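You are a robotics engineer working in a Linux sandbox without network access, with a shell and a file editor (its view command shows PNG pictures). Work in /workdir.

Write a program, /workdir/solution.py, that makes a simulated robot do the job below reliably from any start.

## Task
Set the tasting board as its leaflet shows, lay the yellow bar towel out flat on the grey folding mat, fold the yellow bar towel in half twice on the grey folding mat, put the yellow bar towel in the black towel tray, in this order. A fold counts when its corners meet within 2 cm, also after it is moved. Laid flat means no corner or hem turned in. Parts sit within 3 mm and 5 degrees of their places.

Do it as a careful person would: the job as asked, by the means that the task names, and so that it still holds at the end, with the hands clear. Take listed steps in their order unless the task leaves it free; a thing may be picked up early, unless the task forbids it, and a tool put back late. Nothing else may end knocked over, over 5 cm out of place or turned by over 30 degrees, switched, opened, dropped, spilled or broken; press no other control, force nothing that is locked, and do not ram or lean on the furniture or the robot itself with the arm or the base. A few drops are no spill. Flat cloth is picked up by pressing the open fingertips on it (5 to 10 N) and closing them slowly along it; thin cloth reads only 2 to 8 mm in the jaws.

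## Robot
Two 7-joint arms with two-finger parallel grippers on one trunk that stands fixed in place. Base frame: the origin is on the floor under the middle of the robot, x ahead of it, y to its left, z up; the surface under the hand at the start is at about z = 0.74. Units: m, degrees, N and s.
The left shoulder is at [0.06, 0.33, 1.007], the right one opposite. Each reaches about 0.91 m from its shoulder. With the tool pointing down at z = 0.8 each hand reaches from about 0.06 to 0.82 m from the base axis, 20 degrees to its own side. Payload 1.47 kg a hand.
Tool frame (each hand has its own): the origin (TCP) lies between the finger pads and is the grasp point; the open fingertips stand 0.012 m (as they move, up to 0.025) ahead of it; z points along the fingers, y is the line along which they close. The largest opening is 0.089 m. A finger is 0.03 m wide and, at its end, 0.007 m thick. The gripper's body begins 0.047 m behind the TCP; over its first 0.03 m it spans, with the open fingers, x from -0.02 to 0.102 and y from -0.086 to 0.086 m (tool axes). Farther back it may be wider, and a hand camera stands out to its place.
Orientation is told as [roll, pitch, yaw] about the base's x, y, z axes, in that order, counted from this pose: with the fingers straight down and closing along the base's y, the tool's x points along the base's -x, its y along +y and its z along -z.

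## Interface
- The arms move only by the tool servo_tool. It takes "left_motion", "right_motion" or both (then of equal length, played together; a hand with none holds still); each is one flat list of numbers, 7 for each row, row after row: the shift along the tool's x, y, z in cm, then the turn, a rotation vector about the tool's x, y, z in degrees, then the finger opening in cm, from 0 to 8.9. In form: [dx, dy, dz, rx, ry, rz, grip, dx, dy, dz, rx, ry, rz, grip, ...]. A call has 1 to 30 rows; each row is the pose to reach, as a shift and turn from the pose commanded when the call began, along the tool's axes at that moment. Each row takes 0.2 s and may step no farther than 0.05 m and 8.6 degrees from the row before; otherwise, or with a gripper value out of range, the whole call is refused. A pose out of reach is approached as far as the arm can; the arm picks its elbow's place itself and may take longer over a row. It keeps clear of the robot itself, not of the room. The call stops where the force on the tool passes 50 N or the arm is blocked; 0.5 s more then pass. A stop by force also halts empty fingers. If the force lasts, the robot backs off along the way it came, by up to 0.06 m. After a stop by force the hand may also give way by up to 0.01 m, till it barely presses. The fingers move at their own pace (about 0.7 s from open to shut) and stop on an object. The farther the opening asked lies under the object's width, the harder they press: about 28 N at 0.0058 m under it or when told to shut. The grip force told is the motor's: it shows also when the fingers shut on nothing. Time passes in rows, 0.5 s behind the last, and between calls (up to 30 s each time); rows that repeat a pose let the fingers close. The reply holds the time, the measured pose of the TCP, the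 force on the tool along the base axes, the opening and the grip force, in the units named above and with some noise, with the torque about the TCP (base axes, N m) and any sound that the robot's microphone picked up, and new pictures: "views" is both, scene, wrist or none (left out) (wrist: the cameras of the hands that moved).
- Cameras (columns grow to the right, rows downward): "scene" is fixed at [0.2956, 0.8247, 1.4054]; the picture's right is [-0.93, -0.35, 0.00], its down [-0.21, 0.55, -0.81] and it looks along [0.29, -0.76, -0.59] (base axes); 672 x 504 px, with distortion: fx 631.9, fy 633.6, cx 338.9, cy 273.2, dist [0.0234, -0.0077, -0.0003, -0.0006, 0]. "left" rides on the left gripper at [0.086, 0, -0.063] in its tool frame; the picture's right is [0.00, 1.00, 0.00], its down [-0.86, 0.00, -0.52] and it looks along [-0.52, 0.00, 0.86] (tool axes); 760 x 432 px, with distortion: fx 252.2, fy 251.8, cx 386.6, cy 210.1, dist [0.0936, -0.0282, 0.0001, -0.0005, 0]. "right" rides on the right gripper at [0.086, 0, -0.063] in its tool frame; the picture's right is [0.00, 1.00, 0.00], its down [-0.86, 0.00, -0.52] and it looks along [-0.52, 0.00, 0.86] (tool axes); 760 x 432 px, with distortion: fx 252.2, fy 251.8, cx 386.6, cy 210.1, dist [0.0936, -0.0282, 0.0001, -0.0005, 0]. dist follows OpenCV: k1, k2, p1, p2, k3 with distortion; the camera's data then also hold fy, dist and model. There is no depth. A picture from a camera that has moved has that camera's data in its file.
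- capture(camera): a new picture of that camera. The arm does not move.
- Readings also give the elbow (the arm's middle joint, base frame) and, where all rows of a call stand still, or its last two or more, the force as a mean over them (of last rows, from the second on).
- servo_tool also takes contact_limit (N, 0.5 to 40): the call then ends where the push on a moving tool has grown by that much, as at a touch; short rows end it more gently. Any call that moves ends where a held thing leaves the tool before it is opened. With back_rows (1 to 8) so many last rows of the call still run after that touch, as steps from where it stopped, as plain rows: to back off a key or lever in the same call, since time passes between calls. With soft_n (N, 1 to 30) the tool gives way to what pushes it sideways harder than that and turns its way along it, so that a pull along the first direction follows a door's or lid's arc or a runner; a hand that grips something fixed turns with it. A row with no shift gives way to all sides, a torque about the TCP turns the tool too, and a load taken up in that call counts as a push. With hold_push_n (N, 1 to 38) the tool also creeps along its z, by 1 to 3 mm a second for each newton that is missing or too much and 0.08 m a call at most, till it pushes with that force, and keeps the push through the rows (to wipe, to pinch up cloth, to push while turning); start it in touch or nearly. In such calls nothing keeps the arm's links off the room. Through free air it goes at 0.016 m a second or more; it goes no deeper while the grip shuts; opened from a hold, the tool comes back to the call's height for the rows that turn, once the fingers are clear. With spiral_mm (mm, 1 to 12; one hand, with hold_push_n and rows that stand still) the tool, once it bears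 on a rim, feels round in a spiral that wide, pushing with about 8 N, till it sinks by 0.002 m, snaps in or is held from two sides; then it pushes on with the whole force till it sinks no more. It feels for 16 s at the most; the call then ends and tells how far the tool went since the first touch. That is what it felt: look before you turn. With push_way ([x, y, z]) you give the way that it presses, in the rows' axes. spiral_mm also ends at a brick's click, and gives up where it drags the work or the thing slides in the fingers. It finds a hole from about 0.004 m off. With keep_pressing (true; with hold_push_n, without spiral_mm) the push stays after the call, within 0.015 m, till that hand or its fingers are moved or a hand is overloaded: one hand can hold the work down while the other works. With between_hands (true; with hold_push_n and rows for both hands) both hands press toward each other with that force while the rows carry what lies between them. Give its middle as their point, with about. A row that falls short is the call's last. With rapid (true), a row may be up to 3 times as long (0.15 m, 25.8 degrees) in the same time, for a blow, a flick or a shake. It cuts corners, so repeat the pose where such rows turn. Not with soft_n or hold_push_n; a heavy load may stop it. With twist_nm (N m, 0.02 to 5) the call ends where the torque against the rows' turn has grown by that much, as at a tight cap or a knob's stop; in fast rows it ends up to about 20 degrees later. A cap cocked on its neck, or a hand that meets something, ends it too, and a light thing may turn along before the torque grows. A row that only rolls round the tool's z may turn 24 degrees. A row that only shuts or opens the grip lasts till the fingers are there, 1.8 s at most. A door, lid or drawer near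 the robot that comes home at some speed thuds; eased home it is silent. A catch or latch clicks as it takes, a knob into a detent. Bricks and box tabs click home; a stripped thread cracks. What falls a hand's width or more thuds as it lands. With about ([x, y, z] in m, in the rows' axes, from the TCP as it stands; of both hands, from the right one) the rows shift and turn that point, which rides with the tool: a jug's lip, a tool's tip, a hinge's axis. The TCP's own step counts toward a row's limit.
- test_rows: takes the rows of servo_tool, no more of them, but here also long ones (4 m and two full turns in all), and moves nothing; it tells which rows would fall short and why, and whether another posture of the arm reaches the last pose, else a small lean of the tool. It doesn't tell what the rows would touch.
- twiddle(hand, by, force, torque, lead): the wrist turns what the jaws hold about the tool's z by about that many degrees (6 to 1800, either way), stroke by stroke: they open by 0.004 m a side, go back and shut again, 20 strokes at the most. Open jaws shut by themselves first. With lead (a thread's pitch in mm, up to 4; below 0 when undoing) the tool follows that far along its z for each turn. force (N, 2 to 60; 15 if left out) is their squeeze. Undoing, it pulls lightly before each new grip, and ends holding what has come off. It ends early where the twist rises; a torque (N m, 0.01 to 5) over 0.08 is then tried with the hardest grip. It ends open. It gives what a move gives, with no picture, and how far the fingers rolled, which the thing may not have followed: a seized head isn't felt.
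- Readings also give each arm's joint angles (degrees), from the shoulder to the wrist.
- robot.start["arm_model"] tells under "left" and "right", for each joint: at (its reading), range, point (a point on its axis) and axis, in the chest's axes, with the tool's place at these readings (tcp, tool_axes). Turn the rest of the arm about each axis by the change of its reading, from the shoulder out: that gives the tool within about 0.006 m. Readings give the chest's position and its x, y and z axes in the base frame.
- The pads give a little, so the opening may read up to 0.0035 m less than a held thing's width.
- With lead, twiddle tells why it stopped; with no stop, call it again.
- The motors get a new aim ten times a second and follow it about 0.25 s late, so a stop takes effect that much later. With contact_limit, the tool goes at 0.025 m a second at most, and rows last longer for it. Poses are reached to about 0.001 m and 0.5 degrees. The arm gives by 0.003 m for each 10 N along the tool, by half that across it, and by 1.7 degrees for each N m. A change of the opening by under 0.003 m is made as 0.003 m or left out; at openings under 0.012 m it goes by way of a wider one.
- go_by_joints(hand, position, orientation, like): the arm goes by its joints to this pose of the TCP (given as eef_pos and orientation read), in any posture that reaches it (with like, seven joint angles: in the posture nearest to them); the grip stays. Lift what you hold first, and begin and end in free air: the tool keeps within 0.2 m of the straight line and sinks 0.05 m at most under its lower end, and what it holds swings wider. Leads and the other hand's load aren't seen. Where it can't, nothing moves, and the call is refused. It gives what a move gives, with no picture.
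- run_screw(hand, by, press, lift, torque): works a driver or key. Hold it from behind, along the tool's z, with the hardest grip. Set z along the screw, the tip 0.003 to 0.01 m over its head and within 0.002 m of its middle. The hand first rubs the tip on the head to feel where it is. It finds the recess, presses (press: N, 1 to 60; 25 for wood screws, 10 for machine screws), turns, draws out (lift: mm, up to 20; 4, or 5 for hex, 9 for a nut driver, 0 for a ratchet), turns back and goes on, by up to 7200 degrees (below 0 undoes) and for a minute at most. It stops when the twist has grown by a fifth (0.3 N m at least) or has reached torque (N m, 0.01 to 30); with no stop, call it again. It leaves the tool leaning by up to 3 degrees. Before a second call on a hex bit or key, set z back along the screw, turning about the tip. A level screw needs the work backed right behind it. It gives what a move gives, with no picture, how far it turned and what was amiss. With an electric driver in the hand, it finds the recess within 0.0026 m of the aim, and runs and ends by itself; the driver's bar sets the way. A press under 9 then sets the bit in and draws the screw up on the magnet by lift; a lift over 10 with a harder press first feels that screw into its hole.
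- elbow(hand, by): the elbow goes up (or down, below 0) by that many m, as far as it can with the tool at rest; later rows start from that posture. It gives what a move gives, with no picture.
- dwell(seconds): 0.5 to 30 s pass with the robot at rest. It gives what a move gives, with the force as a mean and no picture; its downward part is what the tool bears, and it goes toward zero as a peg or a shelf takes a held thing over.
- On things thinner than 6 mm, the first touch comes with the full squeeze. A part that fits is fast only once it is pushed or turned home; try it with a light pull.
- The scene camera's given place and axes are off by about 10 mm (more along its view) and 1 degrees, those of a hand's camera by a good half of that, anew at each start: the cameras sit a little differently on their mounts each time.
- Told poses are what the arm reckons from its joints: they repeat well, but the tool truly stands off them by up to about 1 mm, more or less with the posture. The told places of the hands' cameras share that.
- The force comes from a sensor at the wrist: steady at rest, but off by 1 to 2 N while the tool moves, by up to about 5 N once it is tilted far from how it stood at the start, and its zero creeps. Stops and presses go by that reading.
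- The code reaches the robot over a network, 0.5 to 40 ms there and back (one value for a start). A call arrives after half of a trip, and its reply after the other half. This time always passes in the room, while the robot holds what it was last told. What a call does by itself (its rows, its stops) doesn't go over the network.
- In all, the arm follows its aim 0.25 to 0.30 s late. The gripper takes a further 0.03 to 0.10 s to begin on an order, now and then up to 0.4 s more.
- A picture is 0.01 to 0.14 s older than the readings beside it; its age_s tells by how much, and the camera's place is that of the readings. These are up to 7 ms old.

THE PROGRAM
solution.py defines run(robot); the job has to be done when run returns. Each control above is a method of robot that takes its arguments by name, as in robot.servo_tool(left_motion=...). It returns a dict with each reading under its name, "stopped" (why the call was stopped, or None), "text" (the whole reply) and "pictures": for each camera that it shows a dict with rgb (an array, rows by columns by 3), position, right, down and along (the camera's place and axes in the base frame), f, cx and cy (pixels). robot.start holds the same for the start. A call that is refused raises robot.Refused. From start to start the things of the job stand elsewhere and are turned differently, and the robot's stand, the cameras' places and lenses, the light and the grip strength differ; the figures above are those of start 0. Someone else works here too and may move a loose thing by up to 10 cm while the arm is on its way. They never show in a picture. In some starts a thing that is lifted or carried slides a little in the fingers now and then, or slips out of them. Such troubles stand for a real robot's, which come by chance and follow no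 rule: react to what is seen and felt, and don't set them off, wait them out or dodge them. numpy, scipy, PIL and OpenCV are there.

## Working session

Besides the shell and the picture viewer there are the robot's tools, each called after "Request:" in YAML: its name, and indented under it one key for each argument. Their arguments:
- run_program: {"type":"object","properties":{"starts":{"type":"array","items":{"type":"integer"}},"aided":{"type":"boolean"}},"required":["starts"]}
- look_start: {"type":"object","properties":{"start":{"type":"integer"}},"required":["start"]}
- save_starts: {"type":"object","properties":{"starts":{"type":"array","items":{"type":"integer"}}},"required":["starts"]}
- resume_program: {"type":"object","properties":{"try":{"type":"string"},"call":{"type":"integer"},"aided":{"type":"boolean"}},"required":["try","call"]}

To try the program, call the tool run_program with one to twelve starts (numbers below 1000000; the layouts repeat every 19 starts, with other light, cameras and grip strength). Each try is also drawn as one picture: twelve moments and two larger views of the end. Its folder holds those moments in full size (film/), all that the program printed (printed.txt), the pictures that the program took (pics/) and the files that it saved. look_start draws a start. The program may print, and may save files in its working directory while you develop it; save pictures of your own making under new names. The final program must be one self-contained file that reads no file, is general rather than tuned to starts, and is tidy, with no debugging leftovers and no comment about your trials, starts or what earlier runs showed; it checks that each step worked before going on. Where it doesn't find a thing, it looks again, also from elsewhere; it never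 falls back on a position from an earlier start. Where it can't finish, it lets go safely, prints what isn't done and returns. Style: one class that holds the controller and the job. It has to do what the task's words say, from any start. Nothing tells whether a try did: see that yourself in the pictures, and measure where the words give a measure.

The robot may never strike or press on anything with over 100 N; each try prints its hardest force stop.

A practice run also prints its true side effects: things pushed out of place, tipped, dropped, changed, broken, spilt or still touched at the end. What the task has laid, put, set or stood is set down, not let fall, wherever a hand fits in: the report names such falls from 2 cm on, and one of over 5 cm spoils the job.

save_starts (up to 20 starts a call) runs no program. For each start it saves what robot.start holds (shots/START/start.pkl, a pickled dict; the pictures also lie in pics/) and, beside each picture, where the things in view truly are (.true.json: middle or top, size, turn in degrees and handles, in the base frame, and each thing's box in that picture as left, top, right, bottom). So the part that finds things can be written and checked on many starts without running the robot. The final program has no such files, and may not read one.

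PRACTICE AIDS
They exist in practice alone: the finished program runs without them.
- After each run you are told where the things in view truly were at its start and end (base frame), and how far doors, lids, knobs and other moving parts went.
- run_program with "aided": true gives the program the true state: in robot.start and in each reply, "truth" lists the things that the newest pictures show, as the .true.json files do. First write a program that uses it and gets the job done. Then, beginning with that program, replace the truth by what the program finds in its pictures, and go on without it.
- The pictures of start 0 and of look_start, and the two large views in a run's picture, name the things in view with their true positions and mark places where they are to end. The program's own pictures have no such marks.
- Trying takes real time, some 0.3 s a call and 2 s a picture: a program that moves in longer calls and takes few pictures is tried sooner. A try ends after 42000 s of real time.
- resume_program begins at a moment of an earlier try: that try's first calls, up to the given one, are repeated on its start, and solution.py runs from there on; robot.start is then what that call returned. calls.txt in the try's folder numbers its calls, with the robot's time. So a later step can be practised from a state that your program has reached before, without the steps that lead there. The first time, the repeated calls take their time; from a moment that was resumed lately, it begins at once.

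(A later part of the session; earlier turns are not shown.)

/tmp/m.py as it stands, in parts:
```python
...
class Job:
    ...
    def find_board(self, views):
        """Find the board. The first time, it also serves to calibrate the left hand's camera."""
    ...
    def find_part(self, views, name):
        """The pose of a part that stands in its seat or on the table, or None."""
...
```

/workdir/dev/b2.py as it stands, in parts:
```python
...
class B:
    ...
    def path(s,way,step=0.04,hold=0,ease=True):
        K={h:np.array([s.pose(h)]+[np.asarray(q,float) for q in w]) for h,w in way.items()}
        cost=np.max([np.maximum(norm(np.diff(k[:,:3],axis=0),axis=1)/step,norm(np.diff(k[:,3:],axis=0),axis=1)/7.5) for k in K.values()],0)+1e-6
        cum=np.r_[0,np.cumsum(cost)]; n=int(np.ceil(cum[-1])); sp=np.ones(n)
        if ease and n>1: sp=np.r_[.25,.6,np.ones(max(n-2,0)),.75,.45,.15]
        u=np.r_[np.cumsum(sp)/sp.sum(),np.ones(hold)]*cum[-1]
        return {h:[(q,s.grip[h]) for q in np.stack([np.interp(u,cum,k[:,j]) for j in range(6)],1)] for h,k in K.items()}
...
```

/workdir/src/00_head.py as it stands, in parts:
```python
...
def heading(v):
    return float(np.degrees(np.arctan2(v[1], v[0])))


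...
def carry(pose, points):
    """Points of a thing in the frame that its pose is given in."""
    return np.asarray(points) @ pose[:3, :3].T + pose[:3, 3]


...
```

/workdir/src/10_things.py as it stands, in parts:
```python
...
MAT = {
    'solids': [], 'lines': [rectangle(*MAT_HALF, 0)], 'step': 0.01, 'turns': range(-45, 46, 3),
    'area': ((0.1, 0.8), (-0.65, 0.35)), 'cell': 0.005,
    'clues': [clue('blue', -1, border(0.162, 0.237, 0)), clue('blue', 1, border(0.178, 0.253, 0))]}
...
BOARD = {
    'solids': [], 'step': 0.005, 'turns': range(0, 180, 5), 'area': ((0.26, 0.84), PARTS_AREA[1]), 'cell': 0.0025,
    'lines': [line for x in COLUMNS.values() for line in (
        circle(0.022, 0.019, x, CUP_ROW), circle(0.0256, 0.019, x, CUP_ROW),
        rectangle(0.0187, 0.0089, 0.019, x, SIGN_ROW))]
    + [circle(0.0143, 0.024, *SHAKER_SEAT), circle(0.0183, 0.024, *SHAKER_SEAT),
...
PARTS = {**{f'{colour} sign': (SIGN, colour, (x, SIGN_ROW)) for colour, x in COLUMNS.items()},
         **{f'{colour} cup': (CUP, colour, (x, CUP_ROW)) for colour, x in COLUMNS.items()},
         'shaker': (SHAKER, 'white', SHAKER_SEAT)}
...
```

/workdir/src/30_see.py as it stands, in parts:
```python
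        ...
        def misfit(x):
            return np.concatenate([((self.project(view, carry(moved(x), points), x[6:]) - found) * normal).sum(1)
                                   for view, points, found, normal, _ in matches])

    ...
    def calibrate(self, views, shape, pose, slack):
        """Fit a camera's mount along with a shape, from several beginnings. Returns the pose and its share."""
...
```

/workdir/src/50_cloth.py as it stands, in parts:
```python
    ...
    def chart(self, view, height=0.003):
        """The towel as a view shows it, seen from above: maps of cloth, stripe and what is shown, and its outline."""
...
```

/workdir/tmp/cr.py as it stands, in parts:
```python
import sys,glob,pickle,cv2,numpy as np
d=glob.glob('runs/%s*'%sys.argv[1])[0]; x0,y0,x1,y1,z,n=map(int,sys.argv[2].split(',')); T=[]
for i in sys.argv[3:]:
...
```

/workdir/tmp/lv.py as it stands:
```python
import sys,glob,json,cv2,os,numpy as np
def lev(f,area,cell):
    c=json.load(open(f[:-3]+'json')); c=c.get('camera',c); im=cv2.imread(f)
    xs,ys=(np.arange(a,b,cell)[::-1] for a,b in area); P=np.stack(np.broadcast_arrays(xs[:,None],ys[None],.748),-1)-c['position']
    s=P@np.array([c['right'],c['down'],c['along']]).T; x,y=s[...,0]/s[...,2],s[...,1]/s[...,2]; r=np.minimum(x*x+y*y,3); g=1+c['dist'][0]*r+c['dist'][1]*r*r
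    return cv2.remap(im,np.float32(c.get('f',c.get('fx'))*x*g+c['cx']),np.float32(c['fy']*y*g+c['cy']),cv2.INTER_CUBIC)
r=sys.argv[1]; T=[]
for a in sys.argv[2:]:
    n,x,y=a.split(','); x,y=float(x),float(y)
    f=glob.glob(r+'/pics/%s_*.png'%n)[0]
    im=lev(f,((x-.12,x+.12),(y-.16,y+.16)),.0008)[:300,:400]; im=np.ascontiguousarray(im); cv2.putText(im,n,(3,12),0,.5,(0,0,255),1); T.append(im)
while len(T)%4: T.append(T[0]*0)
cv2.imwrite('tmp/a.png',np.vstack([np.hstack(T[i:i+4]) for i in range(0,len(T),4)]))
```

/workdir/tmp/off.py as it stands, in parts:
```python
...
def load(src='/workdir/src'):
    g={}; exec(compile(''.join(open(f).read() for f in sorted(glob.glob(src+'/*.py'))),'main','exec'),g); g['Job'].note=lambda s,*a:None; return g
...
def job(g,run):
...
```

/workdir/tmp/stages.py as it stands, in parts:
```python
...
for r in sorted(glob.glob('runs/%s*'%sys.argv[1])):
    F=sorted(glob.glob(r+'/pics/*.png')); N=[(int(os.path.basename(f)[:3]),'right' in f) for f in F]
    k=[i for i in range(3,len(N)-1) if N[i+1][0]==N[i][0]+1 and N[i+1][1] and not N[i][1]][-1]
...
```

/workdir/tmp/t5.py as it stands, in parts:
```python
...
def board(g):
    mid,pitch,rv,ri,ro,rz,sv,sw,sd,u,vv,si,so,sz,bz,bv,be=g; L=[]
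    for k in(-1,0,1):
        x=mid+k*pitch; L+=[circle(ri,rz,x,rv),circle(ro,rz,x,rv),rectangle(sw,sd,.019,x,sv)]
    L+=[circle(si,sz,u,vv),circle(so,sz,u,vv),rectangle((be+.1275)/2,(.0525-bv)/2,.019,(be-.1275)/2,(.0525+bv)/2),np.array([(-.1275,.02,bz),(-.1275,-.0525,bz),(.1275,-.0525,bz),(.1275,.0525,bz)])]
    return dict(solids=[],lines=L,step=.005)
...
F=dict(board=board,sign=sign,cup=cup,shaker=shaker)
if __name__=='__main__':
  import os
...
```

```bash
cd /workdir && cat tmp/off.py; grep -n "def look\b" -A22 src/30_see.py; grep -n "def view" -A25 src/30_see.py | head -60; grep -n "def __init__" -A24 src/*.py | cut -d- -f3-; python tmp/lv.py runs/203_start621 315,0.43,-0.02 315,0.43,-0.28 298,0.36,-0.02 298,0.5,-0.28
```

```text
"views from the pictures of an unaided run"
import glob,json,cv2,numpy as np
from scipy.spatial.transform import Rotation
np.set_printoptions(precision=3,suppress=True,linewidth=200)
def load(src='/workdir/src'):
    g={}; exec(compile(''.join(open(f).read() for f in sorted(glob.glob(src+'/*.py'))),'main','exec'),g); g['Job'].note=lambda s,*a:None; return g
def pic(run,n,cam='left'):
    p=json.load(open('/workdir/runs/%s/pics/%03d_%s.json'%(run,n,cam))); p['rgb']=cv2.imread('/workdir/runs/%s/pics/%03d_%s.png'%(run,n,cam))[:,:,::-1].copy()
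    for k in ('position','right','down','along'): p[k]=np.array(p[k])
    return p
def reading(p,cam,width=.089):
    s,c=.5174,.8557; x=-s*p['along']-c*p['down']; z=c*p['along']-s*p['down']; R=np.c_[x,p['right'],z]
    return {cam+'_eef_pos':p['position']-.086*x+.063*z,cam+'_orientation':Rotation.from_matrix(R*(-1,1,-1)).as_euler('xyz',degrees=True),cam+'_width':width,cam+'_joint angles':[0]*7}
def job(g,run):
    class R: start={**reading(pic(run,0),'left'),**reading(pic(run,0,'right'),'right')}
    j=g['Job'](R)
    def V(n,cam='left',width=.089):
        p=pic(run,n,cam); j.reading={**j.reading,**reading(p,cam,width)}; return j.view(p,cam)
    ns=sorted(int(f[-12:-9]) for f in glob.glob('/workdir/runs/%s/pics/*_left.png'%run))[1:]
    views=[V(n) for n in ns[:4]]; j.look_around=lambda *a:[V(n) for n in ns[4:7]]
    assert j.find_board(views)
    j.parts={k:p for k in g['PARTS'] for p in [j.find_part(views,k)] if p is not None}
    j.mat=j.find_flat(views,g['MAT'],.55)
    return j,V
3:    def look(self, camera):
4-        return self.view(self.robot.capture(camera=camera)['pictures'][camera], camera)
5-
6-    def view(self, picture, camera):
7-        """A picture with its camera's data and colour maps. The grey fingers tell the camera's colour cast."""
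8-        view = dict(picture, camera=camera, tool=self.tool(camera), width=self.width(camera))
9-        view['axes'] = np.array([picture['right'], picture['down'], picture['along']])
10-        view['free'] = ~self.shadow(view, [(self.fingers(view['width']), view['tool'])])
11-        image = cv2.GaussianBlur(picture['rgb'].astype(np.float32), (0, 0), 0.7)
12-        self.greys[camera].append(np.median(image[ndimage.binary_erosion(~view['free'], iterations=10)], 0) + 1)
13-        cast = np.median([grey / grey.mean() for grey in self.greys[camera]], 0) / FINGER_COLOUR
14-        view['image'] = image / np.float32(cast / cast.mean()) ** 0.8
15-        hue, sat, _ = cv2.split(cv2.cvtColor(view['image'] / 255, cv2.COLOR_RGB2HSV))
16-        value = image.max(2) / 255
17-        hue -= 8 * ramp(value, 0.92, 1) * (hue < 36)    # Glare turns orange toward yellow.
18-        for name, (middle, spread, least) in HUES.items():
19-            view[name] = ramp(abs(wrap(hue - middle)), 1.5 * spread, spread) * ramp(sat, least / 2, least)
20-        view['glare'] = value > 0.95
21-        view['white'] = ramp(sat, 0.24, 0.12) * ramp(value, 0.2, 0.35)
22-        weakest = view['image'].min(2)
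23-        view['pale'] = view['white'] * ramp(weakest / np.percentile(weakest, 99.8), 0.4, 0.9)
24-        red, _, blue = cv2.split(view['image'])
25-        cool = (blue - red) / (blue + red + 30)
6:    def view(self, picture, camera):
7-        """A picture with its camera's data and colour maps. The grey fingers tell the camera's colour cast."""
8-        view = dict(picture, camera=camera, tool=self.tool(camera), width=self.width(camera))
9-        view['axes'] = np.array([picture['right'], picture['down'], picture['along']])
10-        view['free'] = ~self.shadow(view, [(self.fingers(view['width']), view['tool'])])
11-        image = cv2.GaussianBlur(picture['rgb'].astype(np.float32), (0, 0), 0.7)
12-        self.greys[camera].append(np.median(image[ndimage.binary_erosion(~view['free'], iterations=10)], 0) + 1)
13-        cast = np.median([grey / grey.mean() for grey in self.greys[camera]], 0) / FINGER_COLOUR
14-        view['image'] = image / np.float32(cast / cast.mean()) ** 0.8
15-        hue, sat, _ = cv2.split(cv2.cvtColor(view['image'] / 255, cv2.COLOR_RGB2HSV))
16-        value = image.max(2) / 255
17-        hue -= 8 * ramp(value, 0.92, 1) * (hue < 36)    # Glare turns orange toward yellow.
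18-        for name, (middle, spread, least) in HUES.items():
19-            view[name] = ramp(abs(wrap(hue - middle)), 1.5 * spread, spread) * ramp(sat, least / 2, least)
20-        view['glare'] = value > 0.95
21-        view['white'] = ramp(sat, 0.24, 0.12) * ramp(value, 0.2, 0.35)
22-        weakest = view['image'].min(2)
23-        view['pale'] = view['white'] * ramp(weakest / np.percentile(weakest, 99.8), 0.4, 0.9)
24-        red, _, blue = cv2.split(view['image'])
25-        cool = (blue - red) / (blue + red + 30)
26-        view['blue'] = ramp(cool - np.percentile(cool, 90), -0.11, -0.05)
27-        view['dark'] = ramp(value / np.percentile(value, 70), 0.9, 0.4)
28-        slopes = [cv2.Sobel(view['image'], -1, *way) for way in ((1, 0), (0, 1))]
29-        view['edge'] = ramp(norm(np.dstack(slopes), axis=2) / 8, 3, 15)
30-        return view
31-
src/20_arms.py:4:    def __init__(self, robot):
        self.robot = robot
        self.reading = robot.start
        self.grip = {hand: self.width(hand) for hand in HANDS}
        self.told = {hand: unmatrix(self.tool(hand), self.wrist_yaw(hand)) for hand in HANDS}
        self.mount = {hand: np.zeros(6) for hand in HANDS}
        self.greys = {hand: [] for hand in HANDS}
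        self.dice = np.random.default_rng(0)
        self.board = self.mat = self.tray = None
        self.parts = {}
        self.held = None
        self.laid_corners = []
        self.undone = STEPS

    # ------------------------------------------------------------------ arms

    def tool(self, hand):
        tool = np.eye(4)
        turn = Rotation.from_euler('xyz', self.reading[hand + '_orientation'], degrees=True)
        tool[:3, :3], tool[:3, 3] = turn.as_matrix() * (-1, 1, -1), self.reading[hand + '_eef_pos']
        return tool

    def wrist_yaw(self, hand):
        """Roughly the hand's yaw, counted through whole turns as the last joint stands."""
        return easy_yaw(hand, self.reading[hand + '_eef_pos']) + SIDE[hand] * self.reading[hand + '_joint angles'][6]
```

View /workdir/tmp/a.png

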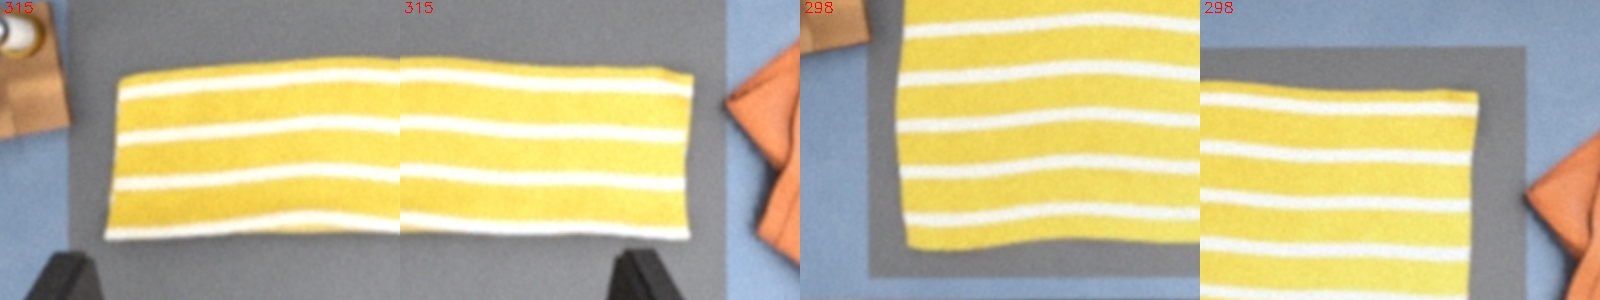

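```bash
cd /workdir && cat > tmp/mf.py <<'E'
import sys,os,glob; sys.path.insert(0,'tmp')
from off import *
from multiprocessing import Pool
g=load()
def one(r):
    run=os.path.basename(r)
    try:
        j,V=job(g,run)
        F=sorted(glob.glob(r+'/pics/*.png')); N=[(int(os.path.basename(f)[:3]),'right' in f) for f in F]
        ks=[i for i in range(3,len(N)-1) if N[i+1][0]==N[i][0]+1 and N[i+1][1] and not N[i][1]]
        R=[n for n,right in N[3:] if right]
        j.parts={}
        lines=[g['carry'](j.mat,l) for l in g['MAT']['lines']]
        j.calibrate([V(n,'right') for n in R[:4]],{'solids':[],'step':.006,'lines':lines},np.eye(4),np.zeros(6))
        j.board[1,3]+=.1
        out=[]
        for k in ks:
            flat=j.misfit(j.chart(V(N[k-1][0],'right'),.003),.27,.41)*1000
            n=[n for n,right in N[k+2:] if right]
            a=j.misfit(j.chart(V(n[0],'right'),.006),.135,.41)*1000
            b=j.misfit(j.chart(V(n[-1],'right'),.01),.135,.205)*1000
            out.append('%s flat %s first %s second %s'%(run[-3:],*[' '.join('%3.0f'%x for x in v) for v in (flat,a,b)]))
        return '\n'.join(out)
    except Exception as e: return run+' '+repr(e)
if __name__=='__main__':
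    with Pool(4) as p: print('\n'.join(p.map(one,sorted(r for a in sys.argv[1:] for r in glob.glob('runs/%s*'%a)))))
E
time OMP_NUM_THREADS=1 python tmp/mf.py 203 198 188
```

```text
551 flat   2   1   2  -2   9 first  -2   1  -0  11   4 second  -3   1   5  -4   7
553 flat  -1  -4   0   0  12 first  -2  -2   0   7   4 second  -3  -4   7   4   4
562 flat  -1  -3   1  -1   9 first  -5  -3   1  10   3 second  -4  -8   3   6   6
564 flat  -0   2   5   1   6 first  -2   2  -0   9   4 second  -1  -6   6   0   5
565 flat  -2  -6  -3  -5  13 first  -3  -4  -2   8   4 second  -2  -4   5  -1   1
567 flat   1   1   5   2   5 first  -2  -1   1  10   4 second  -1  -1   5  -0   4
568 flat  -2  -2   2  -1  11 first  -1  -2   0  13   4 second  -0  -5   8   7   3
569 flat  -2  -5   0   2   9 first  -4  -3  -2  13   5 second  -6  -3   5  -0   5
570 flat   1   2   2  -1   8 first  -2   1   2   6   3 second  -1  -5   6   4   2
571 flat -18 -24 -13 -23   9 first -11 -25  -8 -13   3 second -11 -18  -1  -6   3
573 flat  -5  -0   1  -7  10 first  -5  -0  -1   9   5 second  -5  -1   3  -1   5
574 flat -17 -26 -11 -24   9 first -11 -24  -5 -17   3 second  -9 -18  -1  -7   3
572 flat   1  -2   1  -1   9 first  -4  -2   0  14   5 second  -0  -2   6   1   4
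575 flat   1  -1   2  -2  10 first  -3   0  -2  11   5 second  -3  -1   5   3   5
576 flat   2   1  -1  -2  10 first  -2   1   1  11   3 second  -5   0   6   5   5
577 flat  -0  -2   2  -0  10 first  -3  -0  -2   9   6 second  -2  -6   8   7   3
578 flat  -1  -2  -2  -2  10 first  -5  -3  -0  10   5 second  -1  -3   7   4   1
579 flat  -2   0   1  -1  10 first  -3  -0   0  10   4 second  -6  -5   8   6   4
580 flat  -1  -2   1  -3   8 first  -2  -2   1   9   2 second  -1  -5   2  -1   4
582 flat  -1  -4  -0  -1   8 first  -4   0   0   7   3 second  -3  -5   7   4   3
585 flat  -0  -1   2   2   8 first  -5  -2  -3  12   7 second  -4  -1   6  -0   4
589 flat   5 -12  -1   0  11 first   1  -5  -2  10   4 second   2   1   3  -7   5
593 flat   1   0   2   1   8 first  -3   1  -0  13   5 second  -3  -3   4   1   5
600 flat   1  -4   1  -4  10 first  -0  -3  -3   9   4 second  -1  -6   6   5   2
608 flat  -0  -3  -0  -1  10 first  -2  -1   0  11   3 second  -0  -5   6   3   1
609 flat  -2   2   3  -3   9 first  -4  -2   0  13   4 second  -1  -7   4   0   4
610 flat   0  -2   0  -6  12 first  -3  -3  -1  11   6 second  -3  -7   7   2   6
611 flat  -1  -4  -1   1   9 first  -3   1  -3   8   5 second  -2  -4   7   6   2
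613 flat   1  -1   1  -2  10 first  -2  -0  -2  14   4 second  -1  -8   4   1   5
616 flat   0  -2  -0  -2  10 first  -3  -1  -0   9   4 second  -4  -1   4  -1   5
621 flat -18 -26 -11 -26   8 first -13 -25  -7 -15   4 second 104 175 121 159  27
622 flat  -1  -1   1   5   8 first  -3   1  -0  13   5 second  -3  -0   7   4   2
623 flat   1  -1  -1  -1   9 first  -4  -0  -0   9   4 second  -0  -6   6   5   1
624 flat  -0  -1  -3  -0  11 first  -3   0  -0   7   4 second  -5  -5   6   5   5
625 flat  -2  -2  -1  -7  13 first  -3  -2  -1   9   5 second  -2  -7   5   6   3
626 flat   1  -1   1  -3   9 first  -3  -1   0   9   3 second  -4  -5   6   6   3
real	1m47.998s
user	3m30.887s
sys	0m0.958s
```

```bash
cd /workdir && sed -n 32,260p src/30_see.py
```

```text
    @staticmethod
    def fingers(width):
        """The shape of the fingers in the tool's frame."""
        tip = tip_length(width)
        return {'solids': [np.array([(x, side * (width / 2 + y), tip - back)
                                     for back, thick in ((0, 0.007), (0.04, 0.02), (0.075, 0.04))
                                     for x in (-0.015, 0.015) for y in (0, thick)]) for side in (1, -1)]}

    def project(self, view, points, mount=None):
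        """Pixels of points of the base frame; mount is the camera's offset from its told place."""
        mount = self.mount[view['camera']] if mount is None else mount
        seen = (np.asarray(points) - view['position']) @ view['axes'].T - mount[3:]
        seen = seen @ cv2.Rodrigues(mount[:3])[0]
        depth = np.maximum(seen[..., 2], 1e-3)
        x, y = seen[..., 0] / depth, seen[..., 1] / depth
        k1, k2, p1, p2, _ = view['dist']
        r2 = np.minimum(x * x + y * y, 3.2)
        gain = 1 + k1 * r2 + k2 * r2 * r2
        return np.stack([view['f'] * (x * gain + 2 * p1 * x * y + p2 * (r2 + 2 * x * x)) + view['cx'],
                         view['fy'] * (y * gain + p1 * (r2 + 2 * y * y) + 2 * p2 * x * y) + view['cy']], -1)

    @staticmethod
    def sample(image, pixels):
        pixels = np.atleast_2d(pixels).astype(np.float32)
        flat = pixels.ndim == 2
        values = cv2.remap(image.astype(np.float32, copy=False), pixels[None] if flat else pixels,
                           None, cv2.INTER_LINEAR)
        return values[0] if flat else values

    def shadow(self, view, things, margin=3):
        """Mask of the pixels that the given (shape, pose) pairs cover."""
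        mask = np.zeros(view['rgb'].shape[:2], np.uint8)
        for shape, pose in things:
            for solid in shape['solids']:
                pixels = np.clip(self.project(view, carry(pose, solid)), -5000, 5000)
                cv2.fillConvexPoly(mask, cv2.convexHull(pixels.round().astype(np.int32)), 1)
        return cv2.dilate(mask, np.ones((2 * margin + 1,) * 2, np.uint8)) > 0

    def outline(self, view, shape, pose):
        """Short pieces (start, end; own frame) of the edges that a shape shows in a view."""
        def pieces(line):
            counts = np.ceil(norm(np.diff(line, axis=0), axis=1) / shape['step'] + 1e-9).astype(int)
            marks = np.r_[0, np.cumsum(counts)]
            cuts = np.stack([np.interp(np.arange(marks[-1] + 1), marks, column) for column in line.T], 1)
            return np.stack([cuts[:-1], cuts[1:]], 1)

        def outside(edges, covers):
            for j in covers:
                corners = pixels[j][hulls[j]]
                sides = np.roll(corners, -1, 0) - corners
                offsets = self.project(view, carry(pose, edges.mean(1)))[:, None] - corners
                beyond = offsets[..., 0] * sides[:, 1] - offsets[..., 1] * sides[:, 0]
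                edges = edges[(beyond > 0.3 * norm(sides, axis=1)).any(1)]
            return edges

        solids = shape['solids']
        pixels = [self.project(view, carry(pose, solid)).astype(np.float32) for solid in solids]
        hulls = [cv2.convexHull(corners, returnPoints=False).ravel() for corners in pixels]
        every = range(len(solids))
        return np.concatenate(
            [outside(pieces(line), [j for j in every if solids[j][0, 2] >= line[0, 2]]) for line in shape['lines']]
            + [outside(pieces(solids[i][np.r_[hulls[i], hulls[i][0]]]), [j for j in every if j != i]) for i in every])

    def match(self, view, edges, free, reach, slide):
        """For each piece of edge the nearest edge in the picture: its pixel, normal and weight."""
        start, end = self.project(view, edges).transpose(1, 0, 2)
        middle, along = (start + end) / 2, end - start
        normal = along[:, ::-1] * (1, -1) / (norm(along, axis=1, keepdims=True) + 1e-9)
        shown = (self.sample(free, middle) > 0.99) & (norm(along, axis=1) > 0.5)
        shown &= ((middle > 4) & (middle < vec(*free.shape[::-1]) - 5)).all(1)
        if slide and shown.any():
            shifts = np.array(list(itertools.product(range(-slide, slide + 1), repeat=2)))
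            spots = middle[shown] + shifts[:, None]
            step = self.sample(view['image'], spots + normal[shown]) - self.sample(view['image'], spots - normal[shown])
            middle = middle + shifts[np.minimum(norm(step, axis=-1), 40).mean(1).argmax()]
        offsets = np.arange(-reach - 1, reach + 1.01, 0.5)
        profile = self.sample(view['image'], middle[:, None] + normal[:, None] * offsets[:, None])
        slope = norm(profile[:, 2:] - profile[:, :-2], axis=-1)
        before, here, after, offsets = slope[:, :-2], slope[:, 1:-1], slope[:, 2:], offsets[2:-2]
        peak = (here >= before) & (here >= after)
        best = np.arange(len(here)), (np.minimum(here, 30) * peak * np.exp(-(offsets / reach) ** 2)).argmax(1)
        bend = np.minimum(before[best] - 2 * here[best] + after[best], -1e-3)
        offset = offsets[best[1]] + 0.25 * (before[best] - after[best]) / bend * peak[best]
        weight = ramp(here[best], 3, 12) * peak[best]
        return (middle + normal * offset[:, None])[shown], normal[shown], weight[shown], shown

    def fit(self, views, shape, pose, slack, reaches=(4, 3, 2, 2, 1.5), slide=0, hiders=(), calibrate=False):
        """Move a shape till its edges lie on those in the views.

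        slack tells how far it may go along and about its own axes (m, degrees). With calibrate, the
        camera's mount is fitted too. Returns the pose and the share of its edges that were found,
        counted in the direction that has fewest.
        """
        def moved(x):
            step = np.eye(4)
            step[:3, :3], step[:3, 3] = cv2.Rodrigues(np.radians(x[3:6]))[0], x[:3]
            return pose @ step

        def misfit(x):
            return np.concatenate([((self.project(view, carry(moved(x), points), x[6:]) - found) * normal).sum(1)
                                   for view, points, found, normal, _ in matches])

        camera = views[0]['camera']
        frees = [view['free'] & ~self.shadow(view, hiders) for view in views]
        scale = np.r_[slack, np.full(6, 0.01 * calibrate)]
        loose = np.flatnonzero(scale)
        x = np.r_[np.zeros(6), self.mount[camera]]
        for stage, reach in enumerate(reaches):
            matches = []
            for view, free in zip(views, frees):
                edges = self.outline(view, shape, moved(x))
                *found, shown = self.match(view, carry(moved(x), edges), free, reach, slide * (stage == 0))
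                matches.append((view, edges[shown].mean(1), *found))
            weight = np.concatenate([m[-1] for m in matches])
            if weight.sum() < 8:
                return pose, 0.0
            for turn in range(3):
                error = misfit(x)
                trust = weight if slide and stage == turn == 0 else weight / (1 + (3 * error / reach) ** 2)
                slopes = np.stack([(misfit(x + 1e-3 * scale * (np.arange(12) == i)) - error) * 1e3 for i in loose], 1)
                x[loose] -= scale[loose] * np.linalg.solve(
                    slopes.T * trust @ slopes + np.eye(len(loose)),
                    slopes.T * trust @ error + x[loose] / scale[loose])
            self.mount[camera] = x[6:].copy()
        normals = np.concatenate([m[3] for m in matches])
        found = normals.T * (weight * ramp(abs(misfit(x)), 1.2, 0.6)) @ normals
        return moved(x), float(np.linalg.eigvals(np.linalg.solve(normals.T @ normals + np.eye(2), found)).real.min())

    def level(self, view, image, area, height, cell):
        """An image of a view as it falls on a level plane; rows go along x, columns along y."""
        xs, ys = (np.arange(low, high, cell) for low, high in area)
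        points = np.stack(np.broadcast_arrays(xs[:, None], ys[None], TABLE + height), -1)
        return self.sample(image, self.project(view, points))

    def candidates(self, views, shape, colour, count):
        """The likeliest poses of a thing on the table, by the clues that all views share."""
        area, cell = shape['area'], shape['cell']
        layers = []
        for kind, _, points in shape['clues']:
            seen, shown = (sum(self.level(view, image(view), area, points[0, 2], cell) for view in views)
                           for image in (lambda v: v[colour if kind == 'own' else kind] * v['free'],
                                         lambda v: v['free']))
            layers.append(seen / np.maximum(shown, min(3, len(views))))
        scores = []
        for turn in shape['turns']:
            score = 0
            for layer, (_, weight, points) in zip(layers, shape['clues']):
                cells = np.round(carry(frame((0, 0), turn), points)[:, :2] / cell).astype(int)
                half = abs(cells).max()
                kernel = np.zeros((2 * half + 1,) * 2, np.float32)
                np.add.at(kernel, tuple((cells + half).T), weight / len(points))
                score = score + cv2.filter2D(layer, -1, kernel)
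            scores.append(score)
        best = np.max(scores, 0)
        peaks = np.argwhere((best == ndimage.maximum_filter(best, 11)) & (best > 0.1))
        peaks = sorted(map(tuple, peaks), key=lambda peak: -best[peak])[:count]
        return [(frame(np.array(area)[:, 0] + cell * vec(*peak),
                       shape['turns'][np.argmax([score[peak] for score in scores])]), best[peak])
                for peak in peaks]

    def search(self, views, name, area):
        """Find a part in whatever pose it rests: a swarm of poses drifts toward those that suit its clues.

        Returns the pose and the share of its edges that were found.
        """
        def own(view):
            """Where the part's colour shows, and the glare that borders on it. The board's own glare is left out."""
            glare = ndimage.binary_dilation(view['glare']) & ~self.shadow(view, [(BOARD_BULK, self.board)])
            return np.maximum(view[colour], ndimage.binary_propagation(view[colour] > 0.5, mask=glare) & view['glare'])

        def amount(kind, points):
            seen = sum(self.sample(layer, self.project(view, points)) for view, layer in zip(views, layers[kind]))
            return seen[..., 0] / np.maximum(seen[..., 1], 2)

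        def rate(axes, feet):
            lowest = (np.vstack(shape['solids']) @ axes[:, 2].T + feet[:, 2]).min(0) - TABLE
            score = sum(weight * amount(kind, feet[:, None] + points @ axes.transpose(0, 2, 1)).mean(1)
                        for kind, weight, points in shape['body'])
            return score - 30 * np.maximum(abs(lowest - 0.01) - 0.011, 0) - 0.3 * (axes[:, 2, 2] < -0.8)

        def swarm(places):
            turns = Rotation.from_quat(self.dice.normal(size=(len(places), 4)))
            for spread in np.geomspace(1, 0.06, 14):
                kept = np.repeat(np.argsort(-rate(turns.as_matrix(), places - turns.apply(middle)))[:150], 8)
                noise = self.dice.normal(0, spread, (len(kept), 6))
                noise[::8] = 0
                places = places[kept] + 0.008 * noise[:, :3]
                turns = turns[kept] * Rotation.from_rotvec(0.4 * noise[:, 3:])
            return places[0], turns[0]

        def settle(place, turn, slide=0):
            pose = np.eye(4)
            pose[:3, :3], pose[:3, 3] = turn.as_matrix(), place - turn.apply(middle)
            for slide in sorted({slide, 0}, reverse=True):
                pose, share = self.fit(views, {**shape, 'lines': []}, pose, slack, slide=slide, hiders=others)
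            return rate(pose[None, :3, :3], pose[None, :3, 3])[0] * share, pose, share

        shape, colour, _ = PARTS[name]
        middle, slack = vec(0, 0, shape['height'] / 2), (0.003, 0.003, 0.003, 5, 5, 5 * (shape is SIGN))
        others = self.others(name)
        frees = [view['free'] & ~self.shadow(view, others, 0) for view in views]
        layers = {kind: [np.dstack([(own(view) if kind == 'own' else view[kind]) * free, free])
                         for view, free in zip(views, frees)] for kind, _, _ in shape['body']}
        main = shape['body'][0][0]
        places = self.dice.uniform(*np.array([*area, (TABLE + 0.004, TABLE + 0.05)]).T, (300, 300, 3))
        around = np.mean([amount(main, places + (*0.04 * unit(way), 0)) for way in range(0, 360, 90)], 0)
        places = places.reshape(-1, 3)[np.argsort((around - amount(main, places)).ravel())[:400]]
        found = []
        for _ in range(8):
            near = places[norm(places - places[0], axis=1) < 0.04]
            found.append(settle(*swarm(near[self.dice.integers(len(near), size=3000)])))
            places = places[np.argsort(norm(places - places[0], axis=1) < 0.015, kind='stable')]
        # The clues hardly tell which way a squat part lies; its edges do.
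        xy = carry(max(found, key=lambda entry: entry[0])[1], middle)[:2]
        found += [settle(vec(*xy, TABLE + shape['width'] / 2), Rotation.from_euler('xz', (90, way), degrees=True), 7)
                  for way in range(0, 360, 24)]
        return max(found, key=lambda entry: entry[0])[1:]

    def find_flat(self, views, shape, least):
        """The pose of the mat or the tray, or None if less than that share of its edges shows."""
        for pose, _ in self.candidates(views, shape, None, 3):
            pose, share = self.fit(views, shape, pose, (0.01, 0.01, 0, 0, 0, 3), hiders=self.others())
            if share > least:
                return pose
        return None

    def calibrate(self, views, shape, pose, slack):
        """Fit a camera's mount along with a shape, from several beginnings. Returns the pose and its share."""
        camera, fits = views[0]['camera'], []
```

```bash
cd /workdir && grep -n "def survey" -A40 src/*.py | cut -d- -f3-; grep -n "def fit_board" -A14 src/*.py | cut -d- -f3-;  grep -n "def find_board" -A24 src/*.py | cut -d- -f3-; grep -n "def set_board" -A34 src/*.py | cut -d- -f3-
```

```text
src/40_board.py:90:    def survey(self, wanted):
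        """Find the board and the parts from above; look from other places too while a wanted one is missing."""
        views = []
        for shift, height in (((0, 0), 1.06), ((0.08, -0.1), 1.04), ((-0.04, 0.05), 1.02), ((0.15, 0), 1.08)):
            views = views[-2:]
            for *xy, yaw in ((0.38, 0.19, 90), (0.45, 0.12, 180), (0.45, 0.38, 180), (0.38, 0.40, 270)):
                self.travel({LEFT: aim(vec(*xy) + shift, height, yaw)}, grip=None if self.held else OPEN)
                views.append(self.look(LEFT))
            if not self.find_board(views):
                continue
            found = {name: self.find_part(views, name) for name in PARTS if not (self.held and self.held[0] == name)}
            self.parts = {name: pose for name, pose in found.items() if pose is not None}
            for name in [name for name in found if name not in self.parts]:
                pose, share = self.search(views, name, PARTS_AREA)
                self.note('search', name, share, pose[:3, 3], pose[:3, 2])
                if share > 0.42:
                    self.parts[name] = pose
            if self.mat is None:
                self.mat = self.find_flat(views, MAT, 0.55)
            if self.mat is not None and all(name in self.parts for name in wanted):
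                return views
        missing = [name for name in wanted if name not in self.parts] + ['board or the mat']
        raise RuntimeError(f'cannot find the {missing[0]}')

    def grips(self, name):
        """The ways to take a part as it stands or lies: tool pose in the part's frame, width, and a bonus."""
        shape, down = PARTS[name][0], -self.parts[name][2, :3]
        if down[2] < -0.8:
            height = shape['hold'] + tip_length(shape['width'])
            return [(matrix(aim((0, 0), height, turn)), shape['width'], 0)
                    for turn in range(0, 360, 180 if shape is SIGN else 10)]
        grips = []
        for (height, width), side, lean in itertools.product(shape['waists'], (1, -1), (0, -25)):
            y = side * np.cross(down, (0, 0, 1))
            if shape is SIGN:
                y, width = (vec(side, 0, 0), width) if abs(down[0]) < 0.7 else (vec(0, side, 0), shape['width'])
            y /= norm(y)
            z = np.cross(np.cross(y, down), y)
            z /= norm(z)
            grip = np.eye(4)
            grip[:3, :3] = np.c_[np.cross(y, z), y, z] @ Rotation.from_euler('y', lean, degrees=True).as_matrix()
src/40_board.py:36:    def fit_board(self, views, slide=0):
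        """Bring the board's pose up to date; False if it isn't where it was."""
        pose, share = self.fit(views, BOARD, self.board, (0.01, 0.01, 0, 0, 0, 3), slide=slide, hiders=self.others())
        if share > 0.6:
            self.board = pose
        return share > 0.6

    def look_around(self, xy, yaws):
        """Close views of a place from several sides."""
        views = []
        for yaw in yaws:
            self.travel({LEFT: aim(xy + 0.03 * unit(yaw), 0.92, yaw, -8 * unit(yaw))}, grip=OPEN)
            views.append(self.look(LEFT))
        return views

src/40_board.py:51:    def find_board(self, views):
        """Find the board. The first time, it also serves to calibrate the left hand's camera."""
        slack, fits, mount = (0.02, 0.02, 0, 0, 0, 5), [], self.mount[LEFT]
        poses = [pose for pose, _ in self.candidates(views, BOARD, None, 4)] + [self.board] * (self.board is not None)
        for pose, flip in itertools.product(poses, (0, 180)):
            turned = pose @ frame((0, 0), flip, 0)
            fits.append(self.fit(views, BOARD, turned, slack, slide=10, calibrate=self.board is None))
            self.mount[LEFT] = mount
        pose, share = max(fits, key=lambda fit: fit[1], default=(None, 0))
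        if share > 0.3 and self.board is None:
            pose, share = self.calibrate(views + self.look_around(pose[:2, 3], (270, 180, 90)), BOARD, pose, slack)
        if share < (0.65 if self.board is None else 0.42):
            return False
        self.board = pose
        return True

    def find_part(self, views, name):
        """The pose of a part that stands in its seat or on the table, or None."""
        shape, colour, _ = PARTS[name]
        if self.coloured(views, name, self.seat(name)):
            pose, share = self.fit_part(views, name, self.seat(name))
            if share > 0.48:
                return pose
        for pose, score in self.candidates(views, shape, colour, 4):
            pose, share = self.fit_part(views, name, pose)
src/40_board.py:345:    def set_board(self):
        """Put every part in its place, and look the board over till that needs no more handling."""
        for _ in range(4):
            self.survey([name for name in PARTS if not self.seated(name)])
            if not any([self.set_part(name) for name in PARTS]):
                return
        raise RuntimeError('not every part stays in its place')
```

```bash
cd /workdir && sed -n 258,280p src/30_see.py; cat > tmp/cal.py <<'E'
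"replay of the right camera's calibration"
import sys,os,glob,pickle; sys.path.insert(0,'tmp')
from off import *
from multiprocessing import Pool
g=load(); globals().update({k:v for k,v in g.items() if not k.startswith('__') and k!='run'})
def prep(r):
    run=os.path.basename(r); j,V=job(g,run)
    F=sorted(glob.glob(r+'/pics/*.png')); N=[(int(os.path.basename(f)[:3]),'right' in f) for f in F][3:]
    R=[n for n,right in N if right]; L=[n for n,right in N if not right and n<R[0]]
    views=[V(n) for n in L[-5:-1]]; assert j.find_board(views)
    j.parts={k:p for k in PARTS for p in [j.find_part(views,k)] if p is not None}
    k=[i for i in range(len(N)-1) if N[i+1][0]==N[i][0]+1 and N[i+1][1] and not N[i][1]][0]
    return j,V,R[:4],N[k-1][0],[n for n,right in N[k+2:] if right][0]
def one(r):
    try:
        j,V,R,flat,first=prep(r)
        lines=[carry(pose,line) for shape,pose in ((BOARD,j.board),(MAT,j.mat)) for line in shape['lines']]
        _,share=j.calibrate([V(n,'right') for n in R],{'solids':[],'step':.006,'lines':lines},np.eye(4),np.zeros(6))
        a=j.misfit(j.chart(V(flat,'right'),.003),.27,.41)*1000; b=j.misfit(j.chart(V(first,'right'),.006),.135,.41)*1000
        f=lambda v:' '.join('%3.0f'%x for x in v)
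        return '%s mat %s %.1f | L %s | R %s share %.2f | flat %s first %s'%(r[-3:],f(j.mat[:2,3]*1000),heading(j.mat[:2,0]),f(j.mount['left']*1000),f(j.mount['right']*1000),share,f(a),f(b))
    except Exception as e: return r+' '+repr(e)
if __name__=='__main__':
    with Pool(4) as p: print('\n'.join(p.map(one,sorted(r for a in sys.argv[1:] for r in glob.glob('runs/%s*'%a)))))
E
nproc; time OMP_NUM_THREADS=1 python tmp/cal.py 203_start62[1-4] 188_start571 188_start574
```

```text
    def calibrate(self, views, shape, pose, slack):
        """Fit a camera's mount along with a shape, from several beginnings. Returns the pose and its share."""
        camera, fits = views[0]['camera'], []
        for first in (12, 5):
            self.mount[camera], moved = np.zeros(6), pose
            for slide in (first, 6, 3):
                moved, share = self.fit(views, shape, moved, slack, slide=slide, hiders=self.others(), calibrate=True)
                fits.append((moved, share, self.mount[camera]))
        pose, share, self.mount[camera] = max(fits, key=lambda fit: fit[1])
        self.note('calibrate', share, self.mount[camera] * 1000)
        return pose, share

2
571 mat 420 -200 0.0 | L   1  -2   0   4   1   2 | R  20 -24  -3  14  11  -2 share 0.44 | flat  -3  -7  -8 -13   9 first  -2 -10  -6   1   4
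574 mat 470 -200 -0.1 | L   5   3   7  -1   1   6 | R   5  -1   7   3  -0 -13 share 0.94 | flat  -0  -0   1  -1   9 first  -3   0   2   7   4
621 mat 420 -151 0.1 | L  -2   0   0  -2  -3  -4 | R   1 -34  -2  12   1   2 share 0.37 | flat  -5 -13 -10 -17   9 first  -6 -14  -6  -5   5
622 mat 420 -200 0.0 | L  -8   5 -12  -1  -4   9 | R  -7   0  -1   1   5   1 share 0.85 | flat  -0  -2   1   3   9 first  -3   1  -0  13   5
623 mat 371 -150 -0.0 | L  -5  -2  -7   4   2  12 | R  -7  -5  11   1   2  -1 share 0.94 | flat   1  -1  -1  -2   9 first  -4  -0  -0   9   4
624 mat 418 -201 -0.1 | L   8   9   6  -3  -1  -7 | R   2  -9   8   1   5   9 share 0.74 | flat  -1  -1  -3  -1  11 first  -3  -2  -0   7   4
real	0m25.843s
user	0m48.958s
sys	0m0.405s
```

```bash
cd /workdir && mkdir -p tmp/calc && cat > tmp/cal0.py <<'E'
from cal import *
def keep(r):
    try:
        j,V,R,flat,first=prep(r)
        pickle.dump(({k:v for k,v in j.__dict__.items() if k!='robot'},R,flat,first),open('tmp/calc/%s.pkl'%os.path.basename(r),'wb'))
        lines=[carry(pose,line) for shape,pose in ((BOARD,j.board),(MAT,j.mat)) for line in shape['lines']]
        _,share=j.calibrate([V(n,'right') for n in R],{'solids':[],'step':.006,'lines':lines},np.eye(4),np.zeros(6))
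        f=lambda v:' '.join('%3.0f'%x for x in v)
        return '%s mat %s %.1f | L %s | R %s share %.2f'%(r[-3:],f(j.mat[:2,3]*1000),heading(j.mat[:2,0]),f(j.mount['left']*1000),f(j.mount['right']*1000),share)
    except Exception as e: return r+' '+repr(e)
if __name__=='__main__':
    with Pool(2) as p: print('\n'.join(p.map(keep,sorted(r for a in sys.argv[1:] for r in glob.glob('runs/%s*'%a)))))
E
time OMP_NUM_THREADS=1 python tmp/cal0.py 203 198 188 187
```

```text
runs/187_start551 IndexError('list index out of range')
runs/187_start552 AttributeError("Can't get local object 'job.<locals>.<lambda>'")
runs/187_start554 AttributeError("Can't get local object 'job.<locals>.<lambda>'")
runs/187_start555 AttributeError("Can't get local object 'job.<locals>.<lambda>'")
runs/187_start556 AttributeError("Can't get local object 'job.<locals>.<lambda>'")
runs/187_start557 AttributeError("Can't get local object 'job.<locals>.<lambda>'")
runs/187_start558 AttributeError("Can't get local object 'job.<locals>.<lambda>'")
runs/187_start559 AttributeError("Can't get local object 'job.<locals>.<lambda>'")
runs/187_start560 AttributeError("Can't get local object 'job.<locals>.<lambda>'")
runs/187_start561 AttributeError("Can't get local object 'job.<locals>.<lambda>'")
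runs/187_start563 AttributeError("Can't get local object 'job.<locals>.<lambda>'")
runs/187_start566 AttributeError("Can't get local object 'job.<locals>.<lambda>'")
runs/188_start551 AttributeError("Can't get local object 'job.<locals>.<lambda>'")
runs/188_start553 AttributeError("Can't get local object 'job.<locals>.<lambda>'")
runs/188_start562 AttributeError("Can't get local object 'job.<locals>.<lambda>'")
runs/188_start564 AttributeError("Can't get local object 'job.<locals>.<lambda>'")
runs/188_start565 AttributeError("Can't get local object 'job.<locals>.<lambda>'")
runs/188_start567 AttributeError("Can't get local object 'job.<locals>.<lambda>'")
runs/188_start568 AttributeError("Can't get local object 'job.<locals>.<lambda>'")
runs/188_start569 AttributeError("Can't get local object 'job.<locals>.<lambda>'")
runs/188_start570 AttributeError("Can't get local object 'job.<locals>.<lambda>'")
runs/188_start571 AttributeError("Can't get local object 'job.<locals>.<lambda>'")
runs/188_start573 AttributeError("Can't get local object 'job.<locals>.<lambda>'")
runs/188_start574 AttributeError("Can't get local object 'job.<locals>.<lambda>'")
runs/198_start572 AttributeError("Can't get local object 'job.<locals>.<lambda>'")
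runs/198_start575 AttributeError("Can't get local object 'job.<locals>.<lambda>'")
runs/198_start576 AttributeError("Can't get local object 'job.<locals>.<lambda>'")
runs/198_start577 AttributeError("Can't get local object 'job.<locals>.<lambda>'")
runs/198_start578 AttributeError("Can't get local object 'job.<locals>.<lambda>'")
runs/198_start579 AttributeError("Can't get local object 'job.<locals>.<lambda>'")
runs/198_start580 AttributeError("Can't get local object 'job.<locals>.<lambda>'")
runs/198_start582 AttributeError("Can't get local object 'job.<locals>.<lambda>'")
runs/198_start585 AttributeError("Can't get local object 'job.<locals>.<lambda>'")
runs/198_start589 AttributeError("Can't get local object 'job.<locals>.<lambda>'")
runs/198_start593 AttributeError("Can't get local object 'job.<locals>.<lambda>'")
runs/198_start600 AttributeError("Can't get local object 'job.<locals>.<lambda>'")
runs/203_start608 AttributeError("Can't get local object 'job.<locals>.<lambda>'")
runs/203_start609 AttributeError("Can't get local object 'job.<locals>.<lambda>'")
runs/203_start610 AttributeError("Can't get local object 'job.<locals>.<lambda>'")
runs/203_start611 AttributeError("Can't get local object 'job.<locals>.<lambda>'")
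runs/203_start613 AttributeError("Can't get local object 'job.<locals>.<lambda>'")
runs/203_start616 AttributeError("Can't get local object 'job.<locals>.<lambda>'")
runs/203_start621 AttributeError("Can't get local object 'job.<locals>.<lambda>'")
runs/203_start622 AttributeError("Can't get local object 'job.<locals>.<lambda>'")
runs/203_start623 AttributeError("Can't get local object 'job.<locals>.<lambda>'")
runs/203_start624 AttributeError("Can't get local object 'job.<locals>.<lambda>'")
runs/203_start625 AttributeError("Can't get local object 'job.<locals>.<lambda>'")
runs/203_start626 AttributeError("Can't get local object 'job.<locals>.<lambda>'")
real	2m38.140s
user	5m10.077s
sys	0m0.997s
```

```bash
cd /workdir && sed -i "s/if k!='robot'/if k not in ('robot','look_around')/" tmp/cal0.py && OMP_NUM_THREADS=1 python tmp/cal0.py 203_start621 | grep share && time OMP_NUM_THREADS=1 python tmp/cal0.py 203 198 188 187
```

```text
621 mat 420 -151 0.1 | L  -2   0   0  -2  -3  -4 | R   1 -34  -2  12   1   2 share 0.37
runs/187_start551 IndexError('list index out of range')
552 mat 420 -201 -0.0 | L   5   9  -0  -0  -2 -14 | R  -8  12  -8  -3  -2  14 share 0.90
554 mat 419 -201 -0.1 | L   4  -5   3   2  -2   7 | R  -7   1   1   1  -4  -5 share 0.81
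555 mat 471 -200 0.2 | L   8  -2 -11   6  -7 -11 | R  -2   0 -11  -1   4   3 share 0.71
556 mat 370 -149 0.0 | L  -4  -4   9   4  -1  -4 | R   2   0  -7  -5   6  -4 share 0.84
557 mat 470 -199 -0.1 | L  -4  -6  -1   0   1 -15 | R   0  -1  -3  -5  -5   6 share 0.85
558 mat 369 -150 -0.0 | L  11  -2   9   2  -4   2 | R   6   5   0   1  -2  10 share 0.81
559 mat 420 -200 0.1 | L  -3  -2  -7   5   6 -13 | R   7   0   3  -0   1   1 share 0.91
560 mat 470 -100 -0.1 | L  -5   2  -5  -2  -4   2 | R -12   4   1  -1   3   8 share 0.83
561 mat 419 -100 -0.1 | L  -5  -4  -8   3   6  -1 | R  -1 -10   5   3  -4   2 share 0.91
563 mat 370 -150 -0.1 | L   5  -2   3   6  -1  -1 | R  -8   8  -3   4  -1   2 share 0.74
566 mat 370 -150 0.0 | L -12  -6  -2  -5  -5  -7 | R  -2  15   4   2  -4  -8 share 0.91
551 mat 469 -251 -0.1 | L  -3  -5  -8   7   2   2 | R   3  -1  -1   0  -0  -3 share 0.66
553 mat 419 -200 -0.0 | L   3  10   4   0   2  -2 | R  -1 -17  10   9   1 -11 share 0.82
562 mat 420 -201 0.1 | L -10   1  -5   3   2  -9 | R  -3   3  -3  -1  -1   3 share 0.83
564 mat 419 -151 -0.0 | L  -2   1 -11   1   0  -3 | R  14   2  11   1   7  -2 share 0.87
565 mat 421 -200 0.0 | L   5   9  -1   4  -4  -8 | R   3   0  -7   5  -1  -9 share 0.67
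567 mat 420 -200 -0.0 | L   2  -1   8   7  -6  -8 | R -10  -0  -3   4  -4  -5 share 0.88
568 mat 419 -200 -0.0 | L  -4 -13  -6   1  -7   1 | R   8  -2   0   3   2  -8 share 0.92
569 mat 420 -101 0.0 | L   7   7   4  -2   6   4 | R   5  -2  -8   2  -1  -3 share 0.91
570 mat 472 -251 -0.1 | L  -8   7  -1  -0   3  -1 | R   6  -3  -7   9  -0  -9 share 0.86
571 mat 420 -200 0.0 | L   1  -2   0   4   1   2 | R  20 -24  -3  14  11  -2 share 0.44
573 mat 420 -201 -0.1 | L  -5   2   6  -2  -1  -1 | R   4   6   3  -1  -2  -4 share 0.91
574 mat 470 -200 -0.1 | L   5   3   7  -1   1   6 | R   5  -1   7   3  -0 -13 share 0.94
572 mat 419 -200 0.1 | L -13  -3  -7   1  -1  -4 | R   4   2   2  -5  -1   4 share 0.75
575 mat 370 -149 0.0 | L   3 -10  -6   0  -3   2 | R  -1  -4   3   2   3  -9 share 0.89
576 mat 470 -199 -0.0 | L  -7   2  12  -4  -6   2 | R  -4 -12  -5  -1   1  -7 share 0.83
577 mat 370 -151 -0.0 | L  16   4   7  -2  -2   0 | R   3  -1   2  -1   0 -10 share 0.84
578 mat 420 -200 0.1 | L   9  -2   3   5  -1   7 | R -13  -6   2   1  -0  -7 share 0.84
579 mat 470 -101 -0.0 | L   5   8  -1   4  -2  -8 | R  -0  -0  -2  -1   0 -12 share 0.82
580 mat 421 -99 -0.0 | L   2   4   8   0   4   2 | R -10   8  13  -3  -4  -8 share 0.87
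582 mat 370 -150 0.0 | L   9   0  -4   1  -5  -1 | R -13   6   7  -3  -3   5 share 0.79
585 mat 370 -150 0.0 | L  -1  11 -11  -3  -4  -3 | R  -1 -13   1 -10   7  -9 share 0.93
589 mat 469 -250 -0.1 | L -12   1   5  -4  -3   3 | R  -2   2 -10  -2   4  -5 share 0.79
593 mat 470 -200 -0.0 | L  -0   8   4  -1  -6  -6 | R   3  -2  -8  -2   4 -11 share 0.93
600 mat 420 -198 0.1 | L  11   1  -1   1  -3 -12 | R  10   7  -3  -1   1  -4 share 0.69
608 mat 471 -249 -0.3 | L   2  -2  -6   2   1  11 | R   5   1  -6   7   2  -7 share 0.84
609 mat 421 -199 0.0 | L  -2   7  -1   7  -4  -6 | R   0 -11   9   5   3  10 share 0.79
610 mat 419 -201 -0.1 | L   7  -1  12   1  -4   2 | R  11   4  -1   4   4   0 share 0.73
611 mat 420 -202 -0.1 | L   2  -3   3  -0   6   3 | R  -1   6  13   2   4   2 share 0.87
613 mat 371 -150 -0.0 | L   0   0  -4  -3  -1  10 | R  -4   7  11  -0   3  13 share 0.69
616 mat 420 -198 -0.1 | L  -2  -3  -1  -1  -2   1 | R  -2   1  -6  -1   2   6 share 0.91
621 mat 420 -151 0.1 | L  -2   0   0  -2  -3  -4 | R   1 -34  -2  12   1   2 share 0.37
622 mat 420 -200 0.0 | L  -8   5 -12  -1  -4   9 | R  -7   0  -1   1   5   1 share 0.85
623 mat 371 -150 -0.0 | L  -5  -2  -7   4   2  12 | R  -7  -5  11   1   2  -1 share 0.94
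624 mat 418 -201 -0.1 | L   8   9   6  -3  -1  -7 | R   2  -9   8   1   5   9 share 0.74
625 mat 419 -201 -0.1 | L   2  -2   8   4   3   7 | R   0  -3  -2   0   4  -2 share 0.95
626 mat 420 -100 0.0 | L   3  -9   2  -2  -1  -3 | R -13  14   4   2   0  -3 share 0.91
real	3m0.456s
user	5m53.898s
sys	0m0.873s
```

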